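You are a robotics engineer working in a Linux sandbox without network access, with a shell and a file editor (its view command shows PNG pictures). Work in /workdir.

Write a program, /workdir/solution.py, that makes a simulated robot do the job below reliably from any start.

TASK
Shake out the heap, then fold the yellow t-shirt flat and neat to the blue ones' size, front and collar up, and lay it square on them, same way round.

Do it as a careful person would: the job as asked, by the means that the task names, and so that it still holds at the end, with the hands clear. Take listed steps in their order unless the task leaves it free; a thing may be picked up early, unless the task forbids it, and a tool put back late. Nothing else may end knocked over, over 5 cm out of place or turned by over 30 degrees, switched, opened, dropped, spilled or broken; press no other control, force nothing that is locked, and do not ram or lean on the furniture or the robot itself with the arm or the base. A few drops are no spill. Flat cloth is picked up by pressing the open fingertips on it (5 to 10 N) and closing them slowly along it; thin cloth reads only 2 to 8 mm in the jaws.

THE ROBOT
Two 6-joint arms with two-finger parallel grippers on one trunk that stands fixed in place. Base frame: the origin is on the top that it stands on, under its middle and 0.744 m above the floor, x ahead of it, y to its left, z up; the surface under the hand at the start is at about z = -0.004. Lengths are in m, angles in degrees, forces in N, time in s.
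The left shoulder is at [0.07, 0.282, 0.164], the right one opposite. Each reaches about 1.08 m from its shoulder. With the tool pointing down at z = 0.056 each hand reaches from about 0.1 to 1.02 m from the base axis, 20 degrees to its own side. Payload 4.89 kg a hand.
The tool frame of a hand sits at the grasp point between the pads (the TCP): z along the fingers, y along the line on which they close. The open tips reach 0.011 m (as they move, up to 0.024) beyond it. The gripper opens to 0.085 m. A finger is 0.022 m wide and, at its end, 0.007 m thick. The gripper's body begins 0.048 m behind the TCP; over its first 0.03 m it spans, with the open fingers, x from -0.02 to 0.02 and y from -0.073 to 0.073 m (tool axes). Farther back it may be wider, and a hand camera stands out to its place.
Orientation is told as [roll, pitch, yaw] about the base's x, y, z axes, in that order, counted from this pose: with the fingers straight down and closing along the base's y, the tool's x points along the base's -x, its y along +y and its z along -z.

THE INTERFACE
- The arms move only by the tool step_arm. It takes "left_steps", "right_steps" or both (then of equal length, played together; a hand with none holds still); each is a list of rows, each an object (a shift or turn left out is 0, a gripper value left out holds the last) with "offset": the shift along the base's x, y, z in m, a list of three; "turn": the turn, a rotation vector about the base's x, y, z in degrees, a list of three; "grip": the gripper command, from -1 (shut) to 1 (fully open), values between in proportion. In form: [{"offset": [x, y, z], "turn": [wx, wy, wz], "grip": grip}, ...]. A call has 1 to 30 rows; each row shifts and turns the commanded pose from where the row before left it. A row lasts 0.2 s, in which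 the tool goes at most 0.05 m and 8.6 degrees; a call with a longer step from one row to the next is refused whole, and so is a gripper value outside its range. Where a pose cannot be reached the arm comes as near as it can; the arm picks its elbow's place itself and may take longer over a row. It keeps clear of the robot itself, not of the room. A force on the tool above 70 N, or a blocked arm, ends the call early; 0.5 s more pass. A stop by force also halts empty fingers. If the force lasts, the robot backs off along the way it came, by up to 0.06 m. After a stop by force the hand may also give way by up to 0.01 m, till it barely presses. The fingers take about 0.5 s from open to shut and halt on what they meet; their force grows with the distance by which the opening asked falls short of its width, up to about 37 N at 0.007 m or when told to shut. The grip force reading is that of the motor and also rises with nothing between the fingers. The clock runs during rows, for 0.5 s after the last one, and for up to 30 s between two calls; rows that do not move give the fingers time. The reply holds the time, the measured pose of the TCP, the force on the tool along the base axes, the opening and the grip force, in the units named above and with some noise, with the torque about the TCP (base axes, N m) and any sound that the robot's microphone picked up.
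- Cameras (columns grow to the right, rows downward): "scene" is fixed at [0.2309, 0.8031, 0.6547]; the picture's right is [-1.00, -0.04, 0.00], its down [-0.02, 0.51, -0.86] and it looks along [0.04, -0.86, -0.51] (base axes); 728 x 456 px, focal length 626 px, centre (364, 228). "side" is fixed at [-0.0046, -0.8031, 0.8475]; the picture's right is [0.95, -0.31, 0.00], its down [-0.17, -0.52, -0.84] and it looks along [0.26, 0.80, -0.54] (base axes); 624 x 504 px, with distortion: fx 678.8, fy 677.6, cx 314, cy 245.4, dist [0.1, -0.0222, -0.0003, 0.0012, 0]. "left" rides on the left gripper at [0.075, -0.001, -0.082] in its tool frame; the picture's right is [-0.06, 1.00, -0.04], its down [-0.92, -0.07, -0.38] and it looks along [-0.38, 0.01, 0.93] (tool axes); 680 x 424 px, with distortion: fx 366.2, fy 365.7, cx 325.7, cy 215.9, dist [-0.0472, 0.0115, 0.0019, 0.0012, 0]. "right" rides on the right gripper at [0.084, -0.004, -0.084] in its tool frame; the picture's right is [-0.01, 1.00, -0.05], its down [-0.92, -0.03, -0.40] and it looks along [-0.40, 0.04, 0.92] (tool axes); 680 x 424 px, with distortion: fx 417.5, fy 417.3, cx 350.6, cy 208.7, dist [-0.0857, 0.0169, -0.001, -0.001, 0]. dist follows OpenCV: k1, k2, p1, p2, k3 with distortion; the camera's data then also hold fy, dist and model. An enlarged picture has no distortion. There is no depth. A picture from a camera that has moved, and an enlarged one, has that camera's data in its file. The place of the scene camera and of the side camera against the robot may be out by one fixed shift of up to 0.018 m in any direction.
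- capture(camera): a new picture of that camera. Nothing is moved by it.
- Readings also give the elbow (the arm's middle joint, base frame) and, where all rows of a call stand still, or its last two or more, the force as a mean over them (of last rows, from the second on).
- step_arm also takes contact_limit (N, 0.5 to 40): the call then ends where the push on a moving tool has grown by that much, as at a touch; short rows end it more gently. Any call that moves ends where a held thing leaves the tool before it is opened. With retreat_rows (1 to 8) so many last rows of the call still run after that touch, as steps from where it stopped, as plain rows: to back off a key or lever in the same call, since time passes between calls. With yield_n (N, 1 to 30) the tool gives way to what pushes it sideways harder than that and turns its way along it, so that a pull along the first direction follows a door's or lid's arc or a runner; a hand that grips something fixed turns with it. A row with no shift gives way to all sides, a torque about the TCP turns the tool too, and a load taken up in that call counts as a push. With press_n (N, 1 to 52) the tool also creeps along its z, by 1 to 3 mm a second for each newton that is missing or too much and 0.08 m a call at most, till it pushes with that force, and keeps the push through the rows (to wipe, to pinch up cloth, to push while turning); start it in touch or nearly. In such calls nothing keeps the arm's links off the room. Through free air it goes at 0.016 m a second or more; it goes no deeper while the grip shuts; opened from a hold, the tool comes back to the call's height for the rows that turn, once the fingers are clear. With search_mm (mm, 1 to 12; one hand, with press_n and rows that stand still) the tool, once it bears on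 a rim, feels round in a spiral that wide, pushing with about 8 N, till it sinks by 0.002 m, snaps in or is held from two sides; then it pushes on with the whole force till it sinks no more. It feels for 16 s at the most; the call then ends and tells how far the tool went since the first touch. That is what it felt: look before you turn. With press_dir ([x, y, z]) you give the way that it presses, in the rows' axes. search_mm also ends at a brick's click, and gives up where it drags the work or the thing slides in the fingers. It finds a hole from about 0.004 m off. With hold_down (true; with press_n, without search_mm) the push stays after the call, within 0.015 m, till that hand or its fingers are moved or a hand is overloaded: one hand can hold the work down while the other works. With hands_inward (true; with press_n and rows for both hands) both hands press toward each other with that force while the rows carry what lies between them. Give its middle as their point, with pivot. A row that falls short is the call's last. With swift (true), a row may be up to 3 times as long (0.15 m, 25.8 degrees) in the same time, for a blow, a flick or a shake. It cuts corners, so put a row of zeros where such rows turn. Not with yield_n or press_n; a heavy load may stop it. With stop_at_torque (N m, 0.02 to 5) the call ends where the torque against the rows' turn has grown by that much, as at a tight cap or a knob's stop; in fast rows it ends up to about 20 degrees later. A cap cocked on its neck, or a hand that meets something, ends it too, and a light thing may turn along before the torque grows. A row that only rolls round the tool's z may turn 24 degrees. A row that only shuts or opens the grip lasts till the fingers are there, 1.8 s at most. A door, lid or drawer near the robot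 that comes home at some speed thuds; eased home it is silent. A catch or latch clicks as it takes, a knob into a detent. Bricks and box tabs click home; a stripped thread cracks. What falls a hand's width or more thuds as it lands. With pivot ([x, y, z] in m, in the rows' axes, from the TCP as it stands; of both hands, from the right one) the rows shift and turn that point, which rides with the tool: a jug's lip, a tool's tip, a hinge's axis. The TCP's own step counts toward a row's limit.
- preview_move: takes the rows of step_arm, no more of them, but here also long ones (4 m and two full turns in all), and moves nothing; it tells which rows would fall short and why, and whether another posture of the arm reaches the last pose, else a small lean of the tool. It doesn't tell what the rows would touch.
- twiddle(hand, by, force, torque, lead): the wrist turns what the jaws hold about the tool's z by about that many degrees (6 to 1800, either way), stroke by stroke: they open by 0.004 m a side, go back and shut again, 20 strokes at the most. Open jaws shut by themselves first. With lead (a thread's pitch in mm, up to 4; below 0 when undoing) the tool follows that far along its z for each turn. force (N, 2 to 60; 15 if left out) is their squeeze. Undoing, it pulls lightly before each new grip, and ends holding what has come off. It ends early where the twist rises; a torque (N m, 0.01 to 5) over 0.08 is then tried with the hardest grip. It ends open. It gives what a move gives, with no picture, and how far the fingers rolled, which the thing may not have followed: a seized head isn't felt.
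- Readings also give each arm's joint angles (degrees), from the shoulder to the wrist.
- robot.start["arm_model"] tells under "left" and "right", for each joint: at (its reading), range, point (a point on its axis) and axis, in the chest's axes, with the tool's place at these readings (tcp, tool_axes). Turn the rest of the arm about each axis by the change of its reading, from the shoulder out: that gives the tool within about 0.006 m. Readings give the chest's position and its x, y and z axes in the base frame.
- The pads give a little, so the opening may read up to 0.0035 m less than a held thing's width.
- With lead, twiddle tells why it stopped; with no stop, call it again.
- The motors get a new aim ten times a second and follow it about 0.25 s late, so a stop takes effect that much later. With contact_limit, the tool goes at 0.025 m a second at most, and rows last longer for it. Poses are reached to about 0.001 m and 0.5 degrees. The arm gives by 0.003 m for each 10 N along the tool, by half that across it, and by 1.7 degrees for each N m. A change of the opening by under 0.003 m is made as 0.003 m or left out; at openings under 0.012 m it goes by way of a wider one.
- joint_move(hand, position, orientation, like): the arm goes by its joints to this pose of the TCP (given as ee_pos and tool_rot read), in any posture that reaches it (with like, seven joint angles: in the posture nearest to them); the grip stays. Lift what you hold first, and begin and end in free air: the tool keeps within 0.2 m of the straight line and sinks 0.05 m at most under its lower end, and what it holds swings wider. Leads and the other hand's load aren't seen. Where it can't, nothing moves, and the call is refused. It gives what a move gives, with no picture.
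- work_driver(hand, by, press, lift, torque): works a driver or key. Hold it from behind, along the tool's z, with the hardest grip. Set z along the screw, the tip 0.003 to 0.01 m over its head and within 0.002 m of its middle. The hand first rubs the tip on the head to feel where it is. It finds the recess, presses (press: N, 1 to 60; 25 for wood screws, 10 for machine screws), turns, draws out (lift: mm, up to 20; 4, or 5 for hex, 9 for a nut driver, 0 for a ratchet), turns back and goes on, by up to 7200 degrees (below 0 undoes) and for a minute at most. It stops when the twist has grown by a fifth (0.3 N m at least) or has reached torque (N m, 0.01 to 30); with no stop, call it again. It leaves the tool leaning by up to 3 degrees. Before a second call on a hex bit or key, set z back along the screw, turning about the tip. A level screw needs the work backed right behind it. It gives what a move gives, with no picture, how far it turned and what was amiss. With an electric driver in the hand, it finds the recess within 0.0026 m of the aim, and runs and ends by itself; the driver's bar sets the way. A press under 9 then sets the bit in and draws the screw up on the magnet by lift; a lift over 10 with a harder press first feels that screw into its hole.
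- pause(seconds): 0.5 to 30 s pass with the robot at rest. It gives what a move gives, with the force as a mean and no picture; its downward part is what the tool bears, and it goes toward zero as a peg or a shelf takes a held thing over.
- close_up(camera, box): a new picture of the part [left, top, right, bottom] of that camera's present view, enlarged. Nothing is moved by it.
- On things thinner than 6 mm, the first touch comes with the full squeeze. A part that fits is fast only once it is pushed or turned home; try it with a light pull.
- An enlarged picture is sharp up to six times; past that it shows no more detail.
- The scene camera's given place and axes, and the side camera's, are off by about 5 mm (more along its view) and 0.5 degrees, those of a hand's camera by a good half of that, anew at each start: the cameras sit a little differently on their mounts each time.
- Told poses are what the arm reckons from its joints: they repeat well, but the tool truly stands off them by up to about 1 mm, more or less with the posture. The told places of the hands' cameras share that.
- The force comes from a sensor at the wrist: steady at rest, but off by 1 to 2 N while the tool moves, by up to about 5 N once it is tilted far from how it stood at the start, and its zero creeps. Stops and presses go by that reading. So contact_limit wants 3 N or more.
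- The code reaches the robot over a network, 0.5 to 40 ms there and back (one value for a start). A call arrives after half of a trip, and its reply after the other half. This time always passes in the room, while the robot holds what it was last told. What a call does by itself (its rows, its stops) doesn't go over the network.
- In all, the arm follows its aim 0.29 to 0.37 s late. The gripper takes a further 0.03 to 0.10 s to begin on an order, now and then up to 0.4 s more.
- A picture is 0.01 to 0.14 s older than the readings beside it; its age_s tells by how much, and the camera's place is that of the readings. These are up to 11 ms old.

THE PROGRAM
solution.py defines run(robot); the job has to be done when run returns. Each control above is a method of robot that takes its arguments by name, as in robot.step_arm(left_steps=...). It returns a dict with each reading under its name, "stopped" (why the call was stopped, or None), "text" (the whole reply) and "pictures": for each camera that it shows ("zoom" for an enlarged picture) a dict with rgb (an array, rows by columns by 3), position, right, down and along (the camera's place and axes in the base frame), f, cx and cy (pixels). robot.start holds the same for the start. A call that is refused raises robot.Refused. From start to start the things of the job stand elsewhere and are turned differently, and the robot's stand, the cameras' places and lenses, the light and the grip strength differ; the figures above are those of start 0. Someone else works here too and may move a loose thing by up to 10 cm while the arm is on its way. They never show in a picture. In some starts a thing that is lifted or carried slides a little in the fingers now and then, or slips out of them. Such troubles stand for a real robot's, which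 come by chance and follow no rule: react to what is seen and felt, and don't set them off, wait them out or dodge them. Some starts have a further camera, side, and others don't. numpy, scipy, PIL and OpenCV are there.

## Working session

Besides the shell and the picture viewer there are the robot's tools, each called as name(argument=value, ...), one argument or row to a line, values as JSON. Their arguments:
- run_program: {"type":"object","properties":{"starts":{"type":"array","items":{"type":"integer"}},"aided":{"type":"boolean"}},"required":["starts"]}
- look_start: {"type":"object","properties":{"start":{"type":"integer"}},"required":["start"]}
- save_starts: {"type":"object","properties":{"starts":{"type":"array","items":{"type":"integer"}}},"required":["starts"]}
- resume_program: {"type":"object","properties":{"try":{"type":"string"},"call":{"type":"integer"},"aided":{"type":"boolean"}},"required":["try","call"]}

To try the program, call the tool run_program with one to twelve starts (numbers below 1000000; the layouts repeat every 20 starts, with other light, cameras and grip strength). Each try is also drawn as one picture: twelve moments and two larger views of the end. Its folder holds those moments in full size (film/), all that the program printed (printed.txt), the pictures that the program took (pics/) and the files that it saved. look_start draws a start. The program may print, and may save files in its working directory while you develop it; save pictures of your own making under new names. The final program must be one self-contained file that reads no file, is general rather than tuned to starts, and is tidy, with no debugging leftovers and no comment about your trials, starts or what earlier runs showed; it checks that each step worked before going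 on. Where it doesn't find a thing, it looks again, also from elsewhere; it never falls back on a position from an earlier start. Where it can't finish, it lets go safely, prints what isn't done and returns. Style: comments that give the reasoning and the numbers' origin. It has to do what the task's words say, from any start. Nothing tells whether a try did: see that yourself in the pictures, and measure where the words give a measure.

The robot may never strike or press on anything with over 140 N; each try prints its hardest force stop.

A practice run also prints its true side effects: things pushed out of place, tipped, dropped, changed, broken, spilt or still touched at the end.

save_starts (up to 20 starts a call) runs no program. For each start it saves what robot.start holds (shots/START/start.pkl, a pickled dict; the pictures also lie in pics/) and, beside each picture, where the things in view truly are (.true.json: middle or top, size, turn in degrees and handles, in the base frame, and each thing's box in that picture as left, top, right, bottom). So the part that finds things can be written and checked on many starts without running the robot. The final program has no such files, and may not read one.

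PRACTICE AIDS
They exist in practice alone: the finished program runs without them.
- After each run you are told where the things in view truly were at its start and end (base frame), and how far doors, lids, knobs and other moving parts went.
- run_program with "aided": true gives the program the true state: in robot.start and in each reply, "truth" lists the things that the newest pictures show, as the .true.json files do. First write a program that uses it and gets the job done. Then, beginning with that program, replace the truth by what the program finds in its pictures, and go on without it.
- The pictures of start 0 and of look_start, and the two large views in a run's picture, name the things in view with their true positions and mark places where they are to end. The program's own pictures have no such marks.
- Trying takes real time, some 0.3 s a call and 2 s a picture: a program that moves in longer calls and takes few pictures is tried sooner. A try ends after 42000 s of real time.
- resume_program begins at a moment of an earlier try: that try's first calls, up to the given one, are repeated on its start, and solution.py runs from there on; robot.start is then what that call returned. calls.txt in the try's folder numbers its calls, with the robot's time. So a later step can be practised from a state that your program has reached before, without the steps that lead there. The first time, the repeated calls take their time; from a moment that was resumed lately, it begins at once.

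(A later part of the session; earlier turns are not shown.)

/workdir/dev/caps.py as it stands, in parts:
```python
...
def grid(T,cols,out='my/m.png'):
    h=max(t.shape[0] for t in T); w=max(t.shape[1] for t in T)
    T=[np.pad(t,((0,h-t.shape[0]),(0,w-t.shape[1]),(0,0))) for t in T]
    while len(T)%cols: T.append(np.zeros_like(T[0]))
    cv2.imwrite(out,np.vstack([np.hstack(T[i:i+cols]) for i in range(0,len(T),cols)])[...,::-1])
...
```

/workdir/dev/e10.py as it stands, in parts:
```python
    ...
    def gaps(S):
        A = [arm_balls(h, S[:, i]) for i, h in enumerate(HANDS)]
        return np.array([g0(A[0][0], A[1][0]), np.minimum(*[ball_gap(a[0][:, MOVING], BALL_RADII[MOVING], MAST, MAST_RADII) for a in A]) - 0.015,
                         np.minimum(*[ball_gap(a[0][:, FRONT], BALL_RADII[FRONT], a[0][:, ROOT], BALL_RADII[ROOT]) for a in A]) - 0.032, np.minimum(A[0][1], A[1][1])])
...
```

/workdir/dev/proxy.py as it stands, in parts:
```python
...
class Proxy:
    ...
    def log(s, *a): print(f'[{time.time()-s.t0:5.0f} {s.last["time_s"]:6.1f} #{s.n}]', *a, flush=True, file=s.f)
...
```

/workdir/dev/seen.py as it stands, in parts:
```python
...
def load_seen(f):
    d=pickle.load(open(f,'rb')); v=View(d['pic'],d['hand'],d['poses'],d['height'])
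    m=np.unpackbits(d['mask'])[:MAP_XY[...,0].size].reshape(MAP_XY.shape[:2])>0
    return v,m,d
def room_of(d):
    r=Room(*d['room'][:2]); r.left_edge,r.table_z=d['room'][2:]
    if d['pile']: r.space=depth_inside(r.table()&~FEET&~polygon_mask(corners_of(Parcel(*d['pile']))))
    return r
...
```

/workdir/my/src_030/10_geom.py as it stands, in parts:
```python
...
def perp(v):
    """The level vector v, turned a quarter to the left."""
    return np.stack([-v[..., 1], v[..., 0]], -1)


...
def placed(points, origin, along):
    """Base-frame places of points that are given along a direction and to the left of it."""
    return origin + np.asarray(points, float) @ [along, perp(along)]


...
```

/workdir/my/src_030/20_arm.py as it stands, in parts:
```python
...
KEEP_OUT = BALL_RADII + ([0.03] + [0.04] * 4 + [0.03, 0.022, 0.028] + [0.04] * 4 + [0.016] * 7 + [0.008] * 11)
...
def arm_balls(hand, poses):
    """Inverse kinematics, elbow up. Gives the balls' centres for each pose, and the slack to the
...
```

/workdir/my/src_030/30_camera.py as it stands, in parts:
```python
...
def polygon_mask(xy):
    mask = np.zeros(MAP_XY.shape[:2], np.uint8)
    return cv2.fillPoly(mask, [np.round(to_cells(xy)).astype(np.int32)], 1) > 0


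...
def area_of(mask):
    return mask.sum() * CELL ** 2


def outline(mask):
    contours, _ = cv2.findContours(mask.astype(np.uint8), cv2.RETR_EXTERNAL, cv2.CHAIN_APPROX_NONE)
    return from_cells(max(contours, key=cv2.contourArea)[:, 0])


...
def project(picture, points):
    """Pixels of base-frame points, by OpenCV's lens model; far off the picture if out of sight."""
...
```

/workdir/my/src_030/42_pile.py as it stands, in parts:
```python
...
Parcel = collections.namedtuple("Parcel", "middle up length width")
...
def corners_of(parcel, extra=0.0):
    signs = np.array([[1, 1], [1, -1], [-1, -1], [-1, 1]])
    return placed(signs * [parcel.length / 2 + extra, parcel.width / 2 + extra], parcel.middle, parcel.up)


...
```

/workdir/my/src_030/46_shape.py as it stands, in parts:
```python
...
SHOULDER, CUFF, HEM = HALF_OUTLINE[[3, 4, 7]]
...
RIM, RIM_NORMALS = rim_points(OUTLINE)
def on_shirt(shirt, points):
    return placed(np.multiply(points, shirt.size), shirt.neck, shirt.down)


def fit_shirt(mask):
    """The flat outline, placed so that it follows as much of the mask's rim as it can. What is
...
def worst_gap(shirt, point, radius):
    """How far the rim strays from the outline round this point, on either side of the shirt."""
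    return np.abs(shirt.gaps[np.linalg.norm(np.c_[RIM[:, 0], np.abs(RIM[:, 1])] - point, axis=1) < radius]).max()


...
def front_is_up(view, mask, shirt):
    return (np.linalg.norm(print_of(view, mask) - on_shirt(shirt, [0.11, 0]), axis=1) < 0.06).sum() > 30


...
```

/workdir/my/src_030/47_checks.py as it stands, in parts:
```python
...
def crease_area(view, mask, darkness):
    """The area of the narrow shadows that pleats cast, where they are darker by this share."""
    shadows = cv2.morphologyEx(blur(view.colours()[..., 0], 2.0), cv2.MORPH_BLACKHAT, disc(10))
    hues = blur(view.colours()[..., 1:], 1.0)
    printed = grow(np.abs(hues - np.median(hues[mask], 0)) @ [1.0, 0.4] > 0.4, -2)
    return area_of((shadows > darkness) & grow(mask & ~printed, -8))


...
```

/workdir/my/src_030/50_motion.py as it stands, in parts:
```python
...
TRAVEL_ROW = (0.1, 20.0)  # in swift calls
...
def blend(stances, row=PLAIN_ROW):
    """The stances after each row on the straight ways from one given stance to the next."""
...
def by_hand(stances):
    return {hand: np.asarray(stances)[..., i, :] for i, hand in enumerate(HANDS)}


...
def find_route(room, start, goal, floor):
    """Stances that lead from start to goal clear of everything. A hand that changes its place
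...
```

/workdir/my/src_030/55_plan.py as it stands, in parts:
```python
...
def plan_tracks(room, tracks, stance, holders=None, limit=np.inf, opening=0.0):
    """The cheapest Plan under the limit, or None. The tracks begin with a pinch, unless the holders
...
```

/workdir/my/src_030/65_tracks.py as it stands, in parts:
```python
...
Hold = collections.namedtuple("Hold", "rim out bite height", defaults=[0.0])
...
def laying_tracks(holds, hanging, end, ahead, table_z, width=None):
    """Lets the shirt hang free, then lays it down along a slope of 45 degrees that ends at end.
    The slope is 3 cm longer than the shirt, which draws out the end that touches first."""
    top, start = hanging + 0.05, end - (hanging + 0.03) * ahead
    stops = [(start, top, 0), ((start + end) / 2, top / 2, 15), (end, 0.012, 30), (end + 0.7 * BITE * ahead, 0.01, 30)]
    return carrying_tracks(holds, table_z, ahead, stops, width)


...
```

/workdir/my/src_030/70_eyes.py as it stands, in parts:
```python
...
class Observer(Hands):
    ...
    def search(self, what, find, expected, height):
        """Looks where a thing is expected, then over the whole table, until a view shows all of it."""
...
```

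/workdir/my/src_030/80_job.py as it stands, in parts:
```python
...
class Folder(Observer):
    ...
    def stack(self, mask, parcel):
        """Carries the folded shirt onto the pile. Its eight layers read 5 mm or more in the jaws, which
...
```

View /workdir/my/m.png

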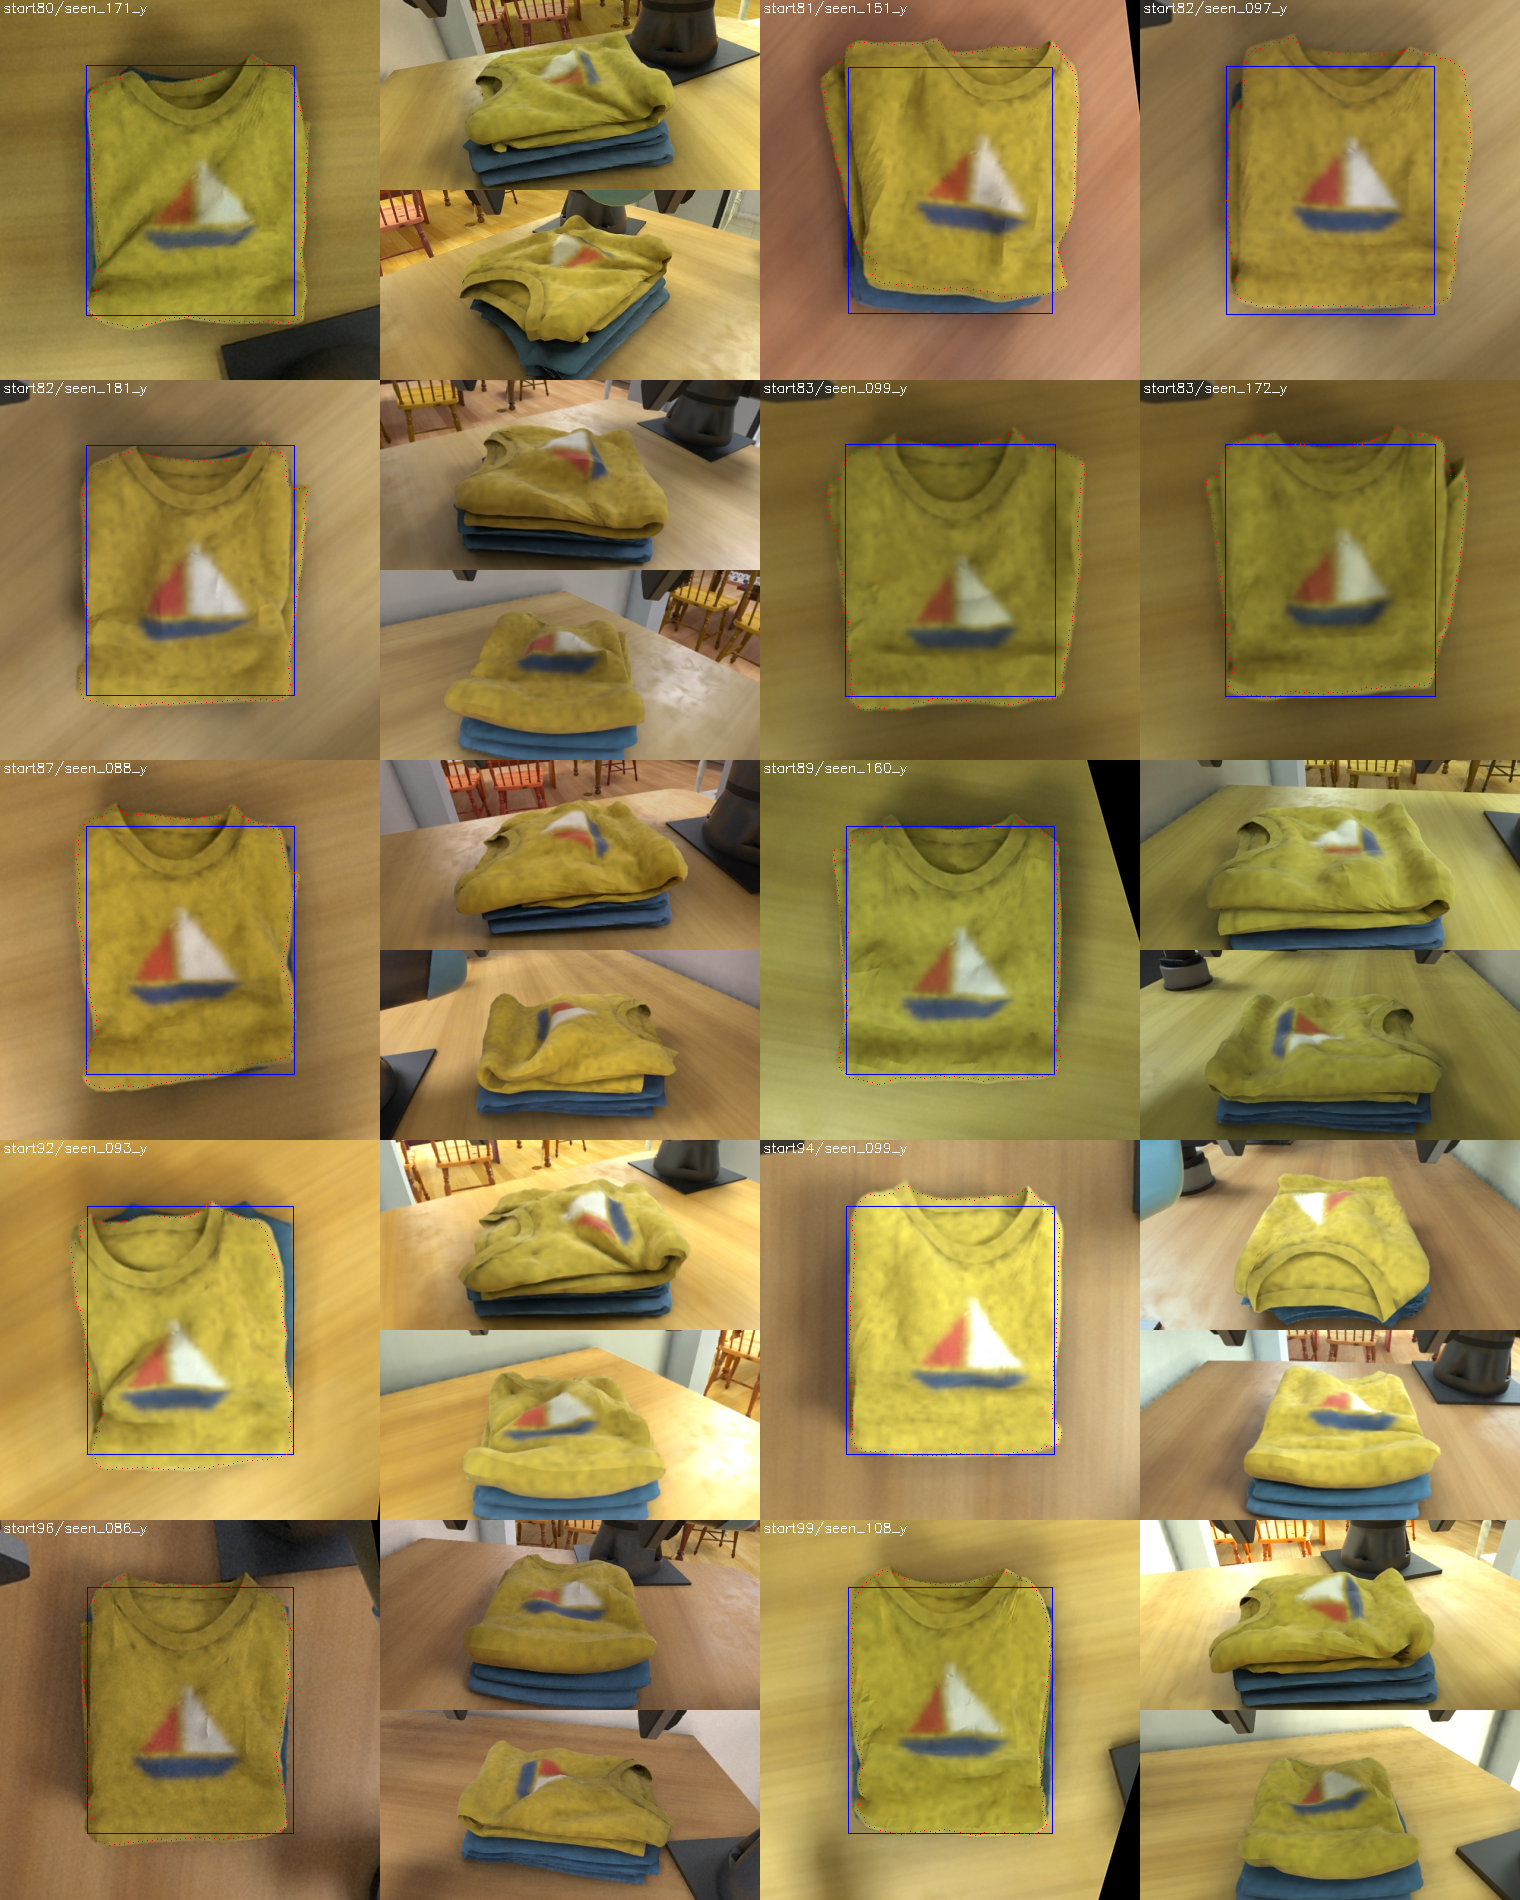

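```bash
cd /workdir && cat > dev/t42.py <<'E'
# every lay_flat's result
exec(open('/workdir/dev/seen.py').read().split("if __name__")[0])
for run in sorted(sys.argv[1:]):
    L=[(int(re.search(r'#(\d+)',l)[1]),l.strip().endswith('True')) for l in open(run+'/log.txt') if '>> lay_flat' in l]
    for f in sorted(glob.glob(f'{run}/seen_*yellow_lay_flat*')+glob.glob(f'{run}/seen_*yellow_spread*')):
        n=int(f.split('seen_')[1][:3]); k=[h for c,h in L if c<n]
        v,m,d=load_seen(f); s=fit_shirt(m); body=np.abs(RIM[:,1])<HEM[1]+0.001
        across=(outline(m)-s.neck)@perp(s.down); t=d['truth'].get('shirt'); ax=np.array([s.down,perp(s.down)]).T
        seamless=polygon_mask(on_shirt(s,[[0.03,-0.11],[0.03,0.11],[0.39,0.11],[0.39,-0.11]]))
        print(f[5:17],n,'spr' if 'spread' in f else 'hem' if k[-1] else 'sh ',f'area {area_of(m):.3f} m {s.matched.sum():3d} size {s.size:.2f} F{int(front_is_up(v,m,s))} body {s.matched[body].mean():.2f} gap {1000*np.abs(s.gaps[body]).max():3.0f} hemgap {1000*worst_gap(s,HEM,0.06):3.0f} shgap {1000*worst_gap(s,SHOULDER,0.06):3.0f} sleeves {1000*across.max():.0f} {-1000*across.min():.0f} crease {1e4*crease_area(v,m&seamless,0.2):4.1f}',*(['neck',np.round(1000*(t['neck'][:2]-s.neck)@ax),'hem',np.round(1000*(np.array(t['own_corners'])[:2,:2]-s.neck)@ax[:,1])] if t else []))
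    print()
E
python3 dev/t42.py runs/030_start1* runs/023_start*
```

```text
023_start80/ 44 spr area 0.088 m  72 size 0.99 F0 body 0.41 gap 225 hemgap 225 shgap  27 sleeves 208 238 crease  0.4 neck [-3. 11.] hem [-180. -128.]
023_start80/ 55 sh  area 0.124 m 109 size 0.92 F1 body 0.71 gap  37 hemgap  37 shgap  22 sleeves 228 189 crease  9.5 neck [22. 50.] hem [-175.  134.]
023_start80/ 66 sh  area 0.129 m 118 size 0.97 F0 body 0.83 gap  48 hemgap  48 shgap  22 sleeves 214 180 crease  1.8 neck [  0. -13.] hem [ 141. -120.]
023_start80/ 77 sh  area 0.135 m 136 size 0.99 F0 body 0.98 gap  16 hemgap  16 shgap  21 sleeves 217 194 crease  0.0 neck [ 2. -7.] hem [ 153. -147.]
023_start80/ 129 spr area 0.094 m 106 size 1.00 F1 body 0.49 gap 237 hemgap 237 shgap   7 sleeves 247 244 crease  3.0 neck [-4.  8.] hem [-150.  -95.]
023_start80/ 140 sh  area 0.136 m 136 size 0.99 F0 body 1.00 gap  13 hemgap  13 shgap  17 sleeves 213 200 crease  0.0 neck [3. 2.] hem [ 160. -139.]

023_start81/ 46 spr area 0.085 m 100 size 0.94 F0 body 0.50 gap 209 hemgap 209 shgap  10 sleeves 229 254 crease 41.2 neck [ -0. -19.] hem [142. 120.]
023_start81/ 57 sh  area 0.137 m 143 size 1.00 F0 body 0.97 gap  18 hemgap  16 shgap  18 sleeves 217 220 crease  0.4 neck [-1. -2.] hem [ 167. -123.]
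023_start81/ 95 spr area 0.101 m  89 size 1.03 F0 body 0.65 gap 154 hemgap  12 shgap 138 sleeves 238 219 crease 19.2 neck [266.  24.] hem [ 156. -146.]
023_start81/ 106 hem area 0.140 m 140 size 1.01 F0 body 1.00 gap  12 hemgap  10 shgap   6 sleeves 216 201 crease  0.0 neck [ 0. -1.] hem [ 158. -140.]
023_start81/ 189 spr area 0.114 m 105 size 1.02 F0 body 0.70 gap 112 hemgap   6 shgap  88 sleeves 231 228 crease  3.8 neck [196.  11.] hem [-152.  148.]
023_start81/ 200 hem area 0.143 m 135 size 1.02 F1 body 1.00 gap  13 hemgap   9 shgap   6 sleeves 210 198 crease  0.4 neck [-3.  7.] hem [-157.  154.]
023_start81/ 211 hem area 0.135 m 136 size 0.99 F0 body 1.00 gap  16 hemgap   9 shgap  16 sleeves 177 222 crease  8.2 neck [-8.  3.] hem [ 157. -146.]

023_start82/ 48 spr area 0.107 m 118 size 1.00 F1 body 0.58 gap 184 hemgap 184 shgap   8 sleeves 238 256 crease  0.0 neck [ 7. -7.] hem [ 85. 142.]
023_start82/ 59 sh  area 0.136 m 149 size 0.98 F0 body 1.00 gap  11 hemgap  11 shgap   9 sleeves 205 231 crease  4.1 neck [3. 3.] hem [ 132. -142.]
023_start82/ 128 spr area 0.106 m 102 size 0.96 F1 body 0.50 gap 157 hemgap 157 shgap   7 sleeves 254 238 crease 16.6 neck [ 7. 23.] hem [-152.  -69.]
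023_start82/ 139 sh  area 0.133 m 125 size 0.99 F0 body 0.94 gap  30 hemgap  30 shgap  15 sleeves 201 197 crease  7.0 neck [ 20. -13.] hem [ 149. -134.]
023_start82/ 150 sh  area 0.138 m 134 size 0.99 F0 body 0.99 gap  17 hemgap   7 shgap  20 sleeves 206 203 crease  0.0 neck [  4. -10.] hem [ 155. -152.]

023_start83/ 46 spr area 0.097 m 101 size 0.96 F0 body 0.49 gap 182 hemgap 182 shgap  10 sleeves 230 245 crease  5.0 neck [  3. -26.] hem [ 92. 163.]
023_start83/ 57 sh  area 0.143 m 158 size 1.00 F1 body 1.00 gap  14 hemgap  12 shgap  14 sleeves 244 212 crease  0.0 neck [  2. -12.] hem [-142.  138.]
023_start83/ 68 hem area 0.150 m 168 size 1.02 F0 body 1.00 gap  15 hemgap   8 shgap   6 sleeves 251 243 crease 11.8 neck [ 6. 12.] hem [ 158. -141.]
023_start83/ 130 spr area 0.093 m  86 size 1.02 F1 body 0.38 gap 235 hemgap 235 shgap   7 sleeves 250 244 crease  1.8 neck [8. 4.] hem [-163. -102.]
023_start83/ 141 sh  area 0.143 m 141 size 1.02 F0 body 0.98 gap  17 hemgap  17 shgap   7 sleeves 210 209 crease  7.7 neck [11. -9.] hem [ 153. -137.]

023_start84/ 46 spr area 0.106 m 112 size 1.00 F0 body 0.54 gap 195 hemgap 195 shgap   6 sleeves 253 246 crease  2.0 neck [-3. 12.] hem [ -99. -123.]
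023_start84/ 57 sh  area 0.134 m 135 size 0.99 F0 body 0.98 gap  17 hemgap   6 shgap  12 sleeves 187 205 crease  0.0 neck [10.  2.] hem [ 144. -147.]
023_start84/ 68 hem area 0.137 m 130 size 0.99 F0 body 0.98 gap  15 hemgap  11 shgap   6 sleeves 215 186 crease  0.0 neck [ 3. 10.] hem [ 141. -158.]
023_start84/ 134 spr area 0.090 m  79 size 0.96 F0 body 0.51 gap 158 hemgap  24 shgap 172 sleeves 167 228 crease 46.1 neck [ 24. -68.] hem [ 128. -114.]
023_start84/ 145 hem area 0.117 m 104 size 0.95 F0 body 0.87 gap  32 hemgap  15 shgap  39 sleeves 172 159 crease 12.9 neck [-13.  -1.] hem [ 135. -116.]
023_start84/ 156 hem area 0.121 m 106 size 0.95 F0 body 0.84 gap  28 hemgap  28 shgap  20 sleeves 178 160 crease 23.7 neck [-18.  -3.] hem [ 145. -105.]
023_start84/ 166 hem area 0.126 m 114 size 0.97 F0 body 0.90 gap  24 hemgap  24 shgap  17 sleeves 183 161 crease 15.3 neck [-6.  3.] hem [ 140. -111.]
023_start84/ 177 hem area 0.127 m 115 size 0.97 F0 body 0.90 gap  23 hemgap  23 shgap  18 sleeves 182 162 crease 36.8 neck [-6.  8.] hem [ 143. -111.]
023_start84/ 188 hem area 0.127 m 118 size 0.97 F0 body 0.89 gap  24 hemgap  24 shgap  19 sleeves 185 160 crease 32.8 neck [-6.  4.] hem [ 145. -110.]
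023_start84/ 199 hem area 0.127 m 121 size 0.97 F0 body 0.96 gap  18 hemgap  18 shgap  15 sleeves 179 165 crease 24.1 neck [-10.   7.] hem [ 139. -119.]

023_start87/ 46 spr area 0.098 m 106 size 0.98 F1 body 0.47 gap 199 hemgap 199 shgap   8 sleeves 239 250 crease  4.0 neck [ -4. -12.] hem [ 44. 175.]
023_start87/ 57 sh  area 0.137 m 149 size 0.98 F0 body 1.00 gap  15 hemgap  10 shgap  15 sleeves 208 224 crease  0.6 neck [-1.  8.] hem [ 129. -152.]

023_start88/ 48 sh  area 0.130 m 107 size 1.00 F0 body 0.78 gap  40 hemgap  24 shgap  24 sleeves 217 187 crease 32.9 neck [ 45. -15.] hem [ 131. -150.]
023_start88/ 59 hem area 0.132 m 118 size 0.99 F0 body 0.92 gap  29 hemgap  18 shgap  10 sleeves 191 185 crease 19.4 neck [17. -3.] hem [ 155. -140.]
023_start88/ 70 hem area 0.133 m 122 size 0.99 F0 body 0.98 gap  16 hemgap  16 shgap  20 sleeves 186 198 crease 18.5 neck [11. -5.] hem [ 153. -143.]
023_start88/ 81 hem area 0.137 m 127 size 1.01 F0 body 0.98 gap  14 hemgap  10 shgap  14 sleeves 185 201 crease  9.8 neck [ 6. -4.] hem [ 150. -146.]
023_start88/ 156 spr area 0.088 m  81 size 1.02 F0 body 0.57 gap 198 hemgap   9 shgap 192 sleeves 163 244 crease 22.8 neck [ 316. -120.] hem [ 141. -148.]
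023_start88/ 185 spr area 0.113 m 108 size 1.04 F0 body 0.70 gap 131 hemgap   5 shgap 110 sleeves 247 237 crease  3.1 neck [218.  12.] hem [ 152. -154.]
023_start88/ 196 hem area 0.145 m 141 size 1.03 F0 body 1.00 gap   9 hemgap   4 shgap   7 sleeves 200 207 crease  0.0 neck [ 2. 11.] hem [ 161. -145.]

023_start89/ 44 spr area 0.092 m  84 size 0.99 F0 body 0.48 gap 208 hemgap 208 shgap   9 sleeves 190 234 crease  0.0 neck [-0. 11.] hem [-171. -139.]
023_start89/ 55 sh  area 0.145 m 168 size 1.00 F0 body 1.00 gap  12 hemgap  10 shgap  10 sleeves 243 244 crease  0.2 neck [4. 9.] hem [ 142. -142.]
023_start89/ 107 spr area 0.088 m  90 size 0.98 F0 body 0.53 gap 197 hemgap 197 shgap  26 sleeves 235 159 crease  4.9 neck [12. -8.] hem [ 90. 105.]
023_start89/ 118 sh  area 0.134 m 137 size 0.99 F0 body 0.94 gap  21 hemgap  15 shgap  12 sleeves 234 178 crease  9.0 neck [11. -4.] hem [ 151. -142.]
023_start89/ 129 hem area 0.146 m 159 size 1.02 F0 body 1.00 gap  13 hemgap  13 shgap  11 sleeves 227 244 crease  3.3 neck [5. 4.] hem [ 154. -139.]

023_start92/ 44 spr area 0.105 m  97 size 0.99 F0 body 0.72 gap 124 hemgap  14 shgap 148 sleeves 229 168 crease 23.4 neck [31. 63.] hem [ 141. -161.]
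023_start92/ 55 hem area 0.147 m 144 size 1.03 F0 body 1.00 gap  15 hemgap   7 shgap   9 sleeves 217 222 crease  0.0 neck [5. 9.] hem [ 162. -146.]

023_start94/ 46 spr area 0.092 m 102 size 0.93 F1 body 0.51 gap 175 hemgap 175 shgap  10 sleeves 228 259 crease 29.4 neck [  3. -31.] hem [ -6. 160.]
023_start94/ 57 sh  area 0.131 m 129 size 0.97 F0 body 0.85 gap  46 hemgap  46 shgap  16 sleeves 210 209 crease  0.0 neck [3. 5.] hem [ 123. -137.]
023_start94/ 68 sh  area 0.140 m 140 size 1.01 F0 body 1.00 gap  13 hemgap   8 shgap  23 sleeves 199 211 crease  0.0 neck [-1. -2.] hem [ 148. -151.]

023_start96/ 44 spr area 0.124 m 127 size 1.01 F0 body 0.65 gap 152 hemgap 152 shgap   6 sleeves 254 248 crease  0.0 neck [-0.  7.] hem [ -47. -145.]
023_start96/ 55 sh  area 0.144 m 149 size 1.01 F0 body 0.99 gap  16 hemgap   8 shgap   9 sleeves 217 219 crease  0.0 neck [ 3. -4.] hem [ 139. -152.]

023_start99/ 44 spr area 0.089 m 106 size 0.88 F1 body 0.54 gap 145 hemgap 145 shgap   7 sleeves 245 217 crease 10.0 neck [ 6. 33.] hem [-107.  -79.]
023_start99/ 55 sh  area 0.114 m  87 size 0.94 F0 body 0.59 gap  39 hemgap  39 shgap  19 sleeves 197 169 crease  9.2 neck [ 19. -14.] hem [ 132. -145.]
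023_start99/ 66 sh  area 0.132 m 132 size 0.98 F0 body 0.90 gap  29 hemgap  29 shgap  14 sleeves 225 195 crease  0.7 neck [12. -7.] hem [ 136. -134.]
023_start99/ 77 hem area 0.134 m 138 size 0.99 F0 body 0.97 gap  20 hemgap  20 shgap  12 sleeves 218 185 crease  0.8 neck [ 6. -4.] hem [ 145. -140.]

030_start101 58 spr area 0.071 m  52 size 0.96 F0 body 0.28 gap 193 hemgap 193 shgap  91 sleeves 173 245 crease 16.0 neck [  89. -231.] hem [143. 145.]
030_start101 83 spr area 0.068 m  49 size 0.95 F0 body 0.42 gap 163 hemgap  85 shgap 184 sleeves 151 67 crease 51.0 neck [368. -44.] hem [82. 10.]
030_start101 94 spr area 0.094 m  93 size 0.90 F0 body 0.46 gap 145 hemgap 145 shgap  18 sleeves 213 210 crease 51.7 neck [ 11. -47.] hem [135.  57.]
030_start101 105 sh  area 0.135 m 150 size 0.97 F0 body 0.91 gap  40 hemgap  40 shgap  12 sleeves 236 236 crease 10.3 neck [-2. -8.] hem [ 134. -108.]
030_start101 116 sh  area 0.140 m 154 size 1.00 F0 body 1.00 gap  11 hemgap  11 shgap  17 sleeves 213 241 crease  0.1 neck [-2.  2.] hem [ 149. -140.]
030_start101 127 hem area 0.144 m 150 size 1.01 F0 body 1.00 gap  15 hemgap  15 shgap   8 sleeves 234 202 crease  0.0 neck [ 5. -2.] hem [ 153. -145.]

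030_start103 51 spr area 0.086 m  84 size 0.93 F0 body 0.58 gap 150 hemgap  14 shgap 164 sleeves 159 219 crease 13.8 neck [ 17. -68.] hem [-91. 103.]
030_start103 63 hem area 0.114 m  98 size 0.94 F1 body 0.82 gap  26 hemgap  26 shgap  37 sleeves 171 147 crease 19.4 neck [-3. 18.] hem [-89. 114.]
030_start103 74 hem area 0.115 m 104 size 0.94 F0 body 0.86 gap  24 hemgap  24 shgap  33 sleeves 152 171 crease 16.3 neck [ -2. -32.] hem [  93. -114.]
030_start103 85 hem area 0.114 m  90 size 0.94 F0 body 0.76 gap  28 hemgap  24 shgap  39 sleeves 149 170 crease 14.1 neck [ 11. -12.] hem [  90. -112.]
030_start103 110 sh  area 0.111 m  91 size 0.92 F0 body 0.73 gap  35 hemgap  35 shgap  16 sleeves 153 171 crease 10.9 neck [396.  25.] hem [-116.   90.]
030_start103 121 sh  area 0.112 m  92 size 0.94 F0 body 0.75 gap  32 hemgap  30 shgap  15 sleeves 168 158 crease  4.8 neck [404.  18.] hem [-101.  100.]
030_start103 132 hem area 0.125 m 125 size 0.95 F0 body 0.91 gap  19 hemgap  13 shgap  14 sleeves 158 218 crease  6.4 neck [ 17. -30.] hem [ 122. -129.]
030_start103 143 sh  area 0.126 m 115 size 0.96 F0 body 0.91 gap  19 hemgap  19 shgap  13 sleeves 169 202 crease  4.0 neck [ 22. -27.] hem [ 134. -125.]
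030_start103 196 spr area 0.089 m  91 size 1.02 F0 body 0.56 gap 191 hemgap  21 shgap 206 sleeves 249 161 crease 16.4 neck [ 81. 115.] hem [-145.  140.]

030_start104 51 spr area 0.107 m 120 size 0.99 F0 body 0.59 gap 184 hemgap 184 shgap   7 sleeves 251 241 crease 57.8 neck [ 5. 11.] hem [ -91. -131.]
030_start104 64 sh  area 0.143 m 162 size 1.00 F0 body 1.00 gap  12 hemgap   7 shgap   9 sleeves 219 242 crease  0.0 neck [9. 9.] hem [ 130. -143.]

030_start105 53 spr area 0.107 m 111 size 0.99 F1 body 0.54 gap 181 hemgap 181 shgap   8 sleeves 256 240 crease  1.2 neck [ 1. 12.] hem [-156.  -77.]
030_start105 64 sh  area 0.136 m 141 size 0.99 F0 body 0.96 gap  21 hemgap  14 shgap   9 sleeves 187 245 crease  1.4 neck [ 9. -5.] hem [ 151. -129.]
030_start105 75 hem area 0.141 m 135 size 1.02 F0 body 0.99 gap  10 hemgap   9 shgap   7 sleeves 204 203 crease  0.0 neck [ 4. -9.] hem [ 155. -144.]

030_start106 51 spr area 0.110 m 104 size 1.00 F0 body 0.55 gap 181 hemgap 181 shgap   8 sleeves 240 262 crease  0.0 neck [  8. -14.] hem [155. 100.]
030_start106 62 sh  area 0.149 m 162 size 1.02 F0 body 1.00 gap  12 hemgap  12 shgap  10 sleeves 235 252 crease  0.0 neck [ 1. -7.] hem [ 149. -139.]

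030_start108 55 spr area 0.105 m 115 size 0.97 F1 body 0.59 gap 167 hemgap 167 shgap  10 sleeves 234 246 crease  9.5 neck [ -1. -17.] hem [ 71. 134.]
030_start108 66 sh  area 0.144 m 147 size 1.01 F0 body 0.97 gap  17 hemgap   9 shgap  17 sleeves 246 204 crease  0.5 neck [11.  2.] hem [ 144. -152.]

030_start110 55 spr area 0.096 m  92 size 0.95 F1 body 0.45 gap 186 hemgap 186 shgap  14 sleeves 253 229 crease  1.7 neck [ 6. 17.] hem [-170.  -94.]
030_start110 66 sh  area 0.140 m 150 size 1.00 F0 body 0.98 gap  20 hemgap  20 shgap  10 sleeves 225 202 crease  2.4 neck [  8. -12.] hem [ 155. -134.]

030_start111 57 spr area 0.102 m  98 size 0.98 F0 body 0.58 gap 176 hemgap 176 shgap  18 sleeves 219 236 crease  8.0 neck [3. 2.] hem [ -72. -123.]
030_start111 68 sh  area 0.133 m 136 size 0.97 F0 body 0.97 gap  19 hemgap  14 shgap  19 sleeves 204 195 crease  0.0 neck [ 4. 13.] hem [ 140. -139.]

030_start112 53 sh  area 0.110 m  95 size 0.91 F0 body 0.65 gap  44 hemgap  27 shgap  52 sleeves 147 210 crease  7.4 neck [378.  85.] hem [-202.   30.]
030_start112 64 hem area 0.137 m 140 size 1.00 F0 body 0.95 gap  21 hemgap  21 shgap  18 sleeves 246 178 crease 15.0 neck [-3. -6.] hem [ 130. -115.]
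030_start112 76 sh  area 0.143 m 146 size 1.01 F0 body 1.00 gap  13 hemgap   8 shgap  13 sleeves 184 247 crease  0.6 neck [7. 3.] hem [ 143. -140.]

030_start113 55 spr area 0.055 m  54 size 0.95 F0 body 0.42 gap 215 hemgap 215 shgap 141 sleeves 181 44 crease 31.5 neck [ 10. -19.] hem [120.  81.]
030_start113 86 spr area 0.094 m  47 size 0.94 F0 body 0.28 gap 141 hemgap 141 shgap  60 sleeves 153 252 crease 34.5 neck [  44. -146.] hem [135. 114.]
030_start113 115 spr area 0.113 m 105 size 1.02 F0 body 0.68 gap  94 hemgap  38 shgap 122 sleeves 252 135 crease 39.1 neck [ 0. -6.] hem [ 133. -115.]
030_start113 137 hem area 0.132 m 153 size 0.97 F0 body 1.00 gap  14 hemgap   9 shgap  14 sleeves 224 230 crease 19.9 neck [13.  2.] hem [ 142. -142.]
030_start113 148 sh  area 0.137 m 143 size 0.99 F0 body 0.94 gap  19 hemgap   5 shgap  18 sleeves 229 238 crease  3.2 neck [  8. -15.] hem [ 149. -145.]

030_start115 55 spr area 0.106 m 117 size 0.99 F1 body 0.57 gap 184 hemgap 184 shgap   4 sleeves 239 249 crease  2.7 neck [  4. -16.] hem [ 93. 130.]
030_start115 66 sh  area 0.140 m 143 size 1.01 F0 body 1.00 gap  15 hemgap  14 shgap   6 sleeves 192 211 crease  2.5 neck [15.  0.] hem [ 128. -148.]

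030_start116 49 spr area 0.092 m  92 size 0.95 F0 body 0.43 gap 195 hemgap 195 shgap  15 sleeves 225 253 crease 20.2 neck [ -1. -27.] hem [103. 170.]
030_start116 60 sh  area 0.140 m 148 size 1.00 F1 body 0.97 gap  23 hemgap  23 shgap   9 sleeves 242 204 crease  0.0 neck [ 0. -6.] hem [-137.  145.]
030_start116 72 hem area 0.137 m 136 size 1.01 F0 body 0.97 gap  21 hemgap   6 shgap  29 sleeves 201 224 crease  5.6 neck [-3. 10.] hem [ 153. -138.]
030_start116 125 spr area 0.110 m 116 size 1.01 F1 body 0.56 gap 186 hemgap 186 shgap  10 sleeves 252 244 crease  1.6 neck [6. 7.] hem [-155.  -77.]
030_start116 137 sh  area 0.145 m 155 size 1.01 F0 body 1.00 gap  14 hemgap  13 shgap  16 sleeves 206 242 crease  0.0 neck [ 3. -9.] hem [ 133. -143.]
```

```bash
cd /workdir && cat > dev/t43.py <<'E'
exec(open('/workdir/dev/seen.py').read().split("if __name__")[0])
v,m,d=load_seen('runs/030_start103/seen_085_yellow_lay_flat.pkl'); room=room_of(d); st=d['stance']
print(st)
o=np.array([-0.393,0.92]); holds=[Hold(np.array([0.112,0.091]),o,0.028),Hold(np.array([0.369,0.193]),o,0.028)]
tr=laying_tracks(holds,0.422*0.943-0.018,np.array([0.263,0.128]),np.array([-0.349,0.937]),room.table_z)
plan=plan_tracks(room,tr,st); print(plan.cost,plan.stances[0])
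route=find_route(room,st,plan.stances[0],room.table_z+0.11); print(np.array(route).reshape(-1,12))
rows=blend([route[0],*np.repeat(route[1:-1],2,0),route[-1]],TRAVEL_ROW); print(len(rows))
for s in blend([st,*rows[:6]],(0.03,8)):
    a,b=(arm_balls(h,p)[0][0] for h,p in by_hand(s).items()); D=np.linalg.norm(a[:,None]-b,axis=-1); G=D-KEEP_OUT[:,None]-KEEP_OUT
    k=np.argsort(G,axis=None)[:4]; print(s.ravel(),[(int(i),int(j),round(1000*G[i,j]),round(1000*D[i,j])) for i,j in zip(*np.unravel_index(k,G.shape))])
E
python3 dev/t43.py; ls runs/030_start103/film; grep -l preview_move dev/*.py
```

```text
[[  0.351   0.006   0.545 -60.      9.611  -6.271]
 [  0.06   -0.12    0.25   90.      0.      0.   ]]
2.996324734069083 [[   0.122    0.091    0.067 -156.869    9.196    3.928]
 [   0.371    0.189    0.066   23.131    0.       0.   ]]
[[   0.351    0.006    0.545  -60.       9.611   -6.271    0.06    -0.12     0.25    90.       0.       0.   ]
 [   0.283    0.046    0.4    -89.579    7.909   -4.319    0.438    0.215    0.104   16.613   -1.426   -0.032]
 [   0.197    0.064    0.229 -127.096    9.52     0.499    0.444    0.153    0.104   16.269    2.534   -0.314]
 [   0.122    0.091    0.104 -156.869    9.196    3.928    0.371    0.189    0.104   23.131    0.       0.   ]
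 [   0.122    0.091    0.067 -156.869    9.196    3.928    0.371    0.189    0.066   23.131    0.       0.   ]]
15
[  0.348   0.008   0.537 -61.643   9.516  -6.163   0.081  -0.101   0.242  85.923  -0.079  -0.002] [(26, 21, 183, 271), (9, 21, 195, 351), (26, 22, 203, 291), (9, 22, 210, 366)]
[  0.344   0.011   0.529 -63.287   9.422  -6.054   0.102  -0.083   0.234  81.846  -0.158  -0.004] [(26, 21, 156, 244), (26, 22, 179, 267), (25, 21, 190, 295), (9, 21, 191, 347)]
[  0.34    0.013   0.521 -64.93    9.327  -5.946   0.123  -0.064   0.226  77.769  -0.238  -0.005] [(26, 21, 130, 218), (26, 22, 155, 243), (25, 21, 164, 269), (26, 17, 173, 269)]
[  0.336   0.015   0.513 -66.573   9.232  -5.837   0.144  -0.046   0.218  73.692  -0.317  -0.007] [(26, 21, 105, 193), (26, 22, 133, 221), (25, 21, 139, 244), (26, 17, 153, 249)]
[  0.332   0.017   0.505 -68.216   9.138  -5.729   0.165  -0.027   0.209  69.615  -0.396  -0.009] [(26, 21, 82, 170), (26, 22, 113, 201), (25, 21, 116, 221), (26, 20, 129, 217)]
[  0.329   0.02    0.497 -69.86    9.043  -5.62    0.186  -0.008   0.201  65.538  -0.475  -0.011] [(26, 21, 60, 148), (25, 21, 94, 199), (26, 22, 95, 183), (26, 20, 106, 194)]
[  0.325   0.022   0.489 -71.503   8.949  -5.512   0.207   0.01    0.193  61.46   -0.555  -0.012] [(26, 21, 42, 130), (25, 21, 74, 179), (26, 22, 81, 169), (26, 20, 83, 171)]
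[  0.321   0.024   0.481 -73.146   8.854  -5.403   0.228   0.029   0.185  57.383  -0.634  -0.014] [(26, 21, 28, 116), (25, 21, 57, 162), (26, 20, 63, 151), (26, 18, 68, 164)]
[  0.317   0.026   0.473 -74.79    8.76   -5.295   0.249   0.047   0.177  53.306  -0.713  -0.016] [(26, 21, 20, 108), (25, 21, 44, 149), (26, 20, 46, 134), (26, 18, 50, 146)]
[  0.313   0.028   0.465 -76.433   8.665  -5.186   0.27    0.066   0.169  49.229  -0.792  -0.018] [(26, 21, 20, 108), (26, 20, 33, 121), (25, 21, 36, 141), (26, 18, 37, 133)]
[  0.31    0.031   0.457 -78.076   8.571  -5.078   0.291   0.085   0.161  45.152  -0.872  -0.019] [(26, 20, 26, 114), (26, 21, 27, 115), (26, 18, 28, 124), (27, 21, 31, 119)]
[  0.306   0.033   0.449 -79.719   8.476  -4.969   0.312   0.103   0.153  41.075  -0.951  -0.021] [(26, 18, 25, 121), (26, 20, 27, 115), (27, 21, 28, 116), (26, 19, 29, 117)]
[  0.302   0.035   0.441 -81.363   8.382  -4.861   0.333   0.122   0.144  36.998  -1.03   -0.023] [(27, 18, 14, 110), (26, 19, 23, 111), (25, 18, 27, 140), (26, 18, 29, 125)]
[  0.298   0.037   0.433 -83.006   8.287  -4.753   0.354   0.14    0.136  32.921  -1.109  -0.025] [(27, 18, 6, 102), (26, 19, 25, 113), (25, 18, 28, 141), (27, 16, 29, 123)]
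[  0.294   0.04    0.425 -84.649   8.193  -4.644   0.375   0.159   0.128  28.844  -1.189  -0.026] [(27, 18, 6, 102), (27, 16, 18, 112), (27, 19, 26, 114), (25, 16, 34, 145)]
[  0.291   0.042   0.417 -86.293   8.098  -4.536   0.396   0.178   0.12   24.767  -1.268  -0.028] [(27, 18, 14, 110), (27, 16, 15, 109), (27, 19, 26, 114), (27, 15, 26, 120)]
[  0.287   0.044   0.409 -87.936   8.003  -4.427   0.417   0.196   0.112  20.69   -1.347  -0.03 ] [(27, 15, 16, 110), (27, 16, 19, 113), (25, 15, 29, 140), (27, 18, 29, 125)]
[  0.283   0.046   0.4   -89.579   7.909  -4.319   0.438   0.215   0.104  16.613  -1.426  -0.032] [(27, 15, 13, 107), (29, 14, 29, 121), (27, 16, 30, 124), (27, 14, 32, 126)]
00_0s.png
01_21s.png
02_45s.png
03_62s.png
04_90s.png
05_132s.png
06_165s.png
07_196s.png
08_246s.png
09_290s.png
10_360s.png
11_405s.png
dev/e10.py
dev/e4.py
dev/proxy.py
```

```bash
cd /workdir && cat > dev/t44.py <<'E'
exec(open('/workdir/dev/seen.py').read().split("if __name__")[0])
T=[]
for run in sorted(sys.argv[1:]):
    f=sorted(glob.glob(f'{run}/seen_*blue*'))[-1]
    v,m,d=load_seen(f); P=Parcel(*d['pile']); n=480; R=0.15; g=(np.arange(n)+0.5)/n*2*R-R
    xy=placed(np.stack(np.meshgrid(-g,-g,indexing='ij'),-1),P.middle,P.up)
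    im=cv2.remap(v.picture['rgb'],project(v.picture,np.dstack([xy,np.full((n,n),d['height'])])).astype(np.float32),None,cv2.INTER_CUBIC)
    A=np.array([P.up,perp(P.up)]).T; rel=lambda x:(np.asarray(x)[...,:2]-P.middle)@A
    px=lambda p: np.round((R-rel(p))/(2*R)*n)[...,::-1].astype(np.int32)
    cv2.polylines(im,[px(corners_of(P))],True,(255,255,255))
    c=pickle.load(open(glob.glob(f"{run}/cap_{f.split('seen_')[1][:3]}*")[0],'rb'))
    for t,col in zip(sorted([t for t in c['truth'] if 'blue' in t['name']],key=lambda t:-t['top_z']),((255,0,0),(0,255,0))):
        for p in px(t['corners']+[t['centre']]): cv2.circle(im,tuple(map(int,p)),3,col,-1)
        print(run,round(P.length,3),round(P.width,3),(1000*rel(t['corners']+[t['centre']])).round().ravel())
    T.append(im)
grid(T,4)
E
python3 dev/t44.py runs/030_start1{01,04,05,06,08,10,11,12}
```

```text
runs/030_start101 0.207 0.172 [  94.  -93.   91.   93. -112.   63. -109.  -72.    3.   -1.]
runs/030_start101 0.207 0.172 [  82.  -91.   90.   94. -113.   78. -119.  -62.   -2.    5.]
runs/030_start104 0.205 0.172 [-111.  -88.   98.  -85.   90.   79. -125.   51.   -6.   -5.]
runs/030_start104 0.205 0.172 [-121.  -77.   84.  -90.   98.   73. -128.   62.  -10.   -2.]
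runs/030_start105 0.212 0.176 [-109.  -68.   94.  -91.   95.   95. -107.   72.    6.    3.]
runs/030_start105 0.212 0.176 [-118.  -57.   83.  -89.   93.   96. -110.   83.   -1.    8.]
runs/030_start106 0.212 0.176 [-103.  -77.  101.  -97.   99.   89. -103.   63.   11.   -5.]
runs/030_start106 0.212 0.176 [-111.  -65.   90.  -96.   97.   90. -105.   73.    5.    1.]
runs/030_start108 0.205 0.172 [-113.  -81.   92. -106.  108.   52. -113.   59.    0.  -12.]
runs/030_start108 0.205 0.172 [-121.  -68.   81. -103.   85.   81. -114.   72.   -4.   -4.]
runs/030_start110 0.209 0.176 [  94.  -95.   94.   91. -109.   67. -109.  -73.    6.   -2.]
runs/030_start110 0.209 0.176 [  84.  -93.   92.   92. -111.   77. -117.  -62.   -1.    4.]
runs/030_start111 0.207 0.172 [  89.  -98.   89.   88. -113.   64. -115.  -75.    1.   -4.]
runs/030_start111 0.207 0.172 [  77.  -96.   87.   89. -115.   75. -124.  -63.   -6.    1.]
runs/030_start112 0.21 0.18 [ 102. -103.  101.   84. -103.   57. -101.  -82.   13.  -10.]
runs/030_start112 0.21 0.18 [  91. -101.   98.   85. -104.   68. -110.  -71.    6.   -4.]
```

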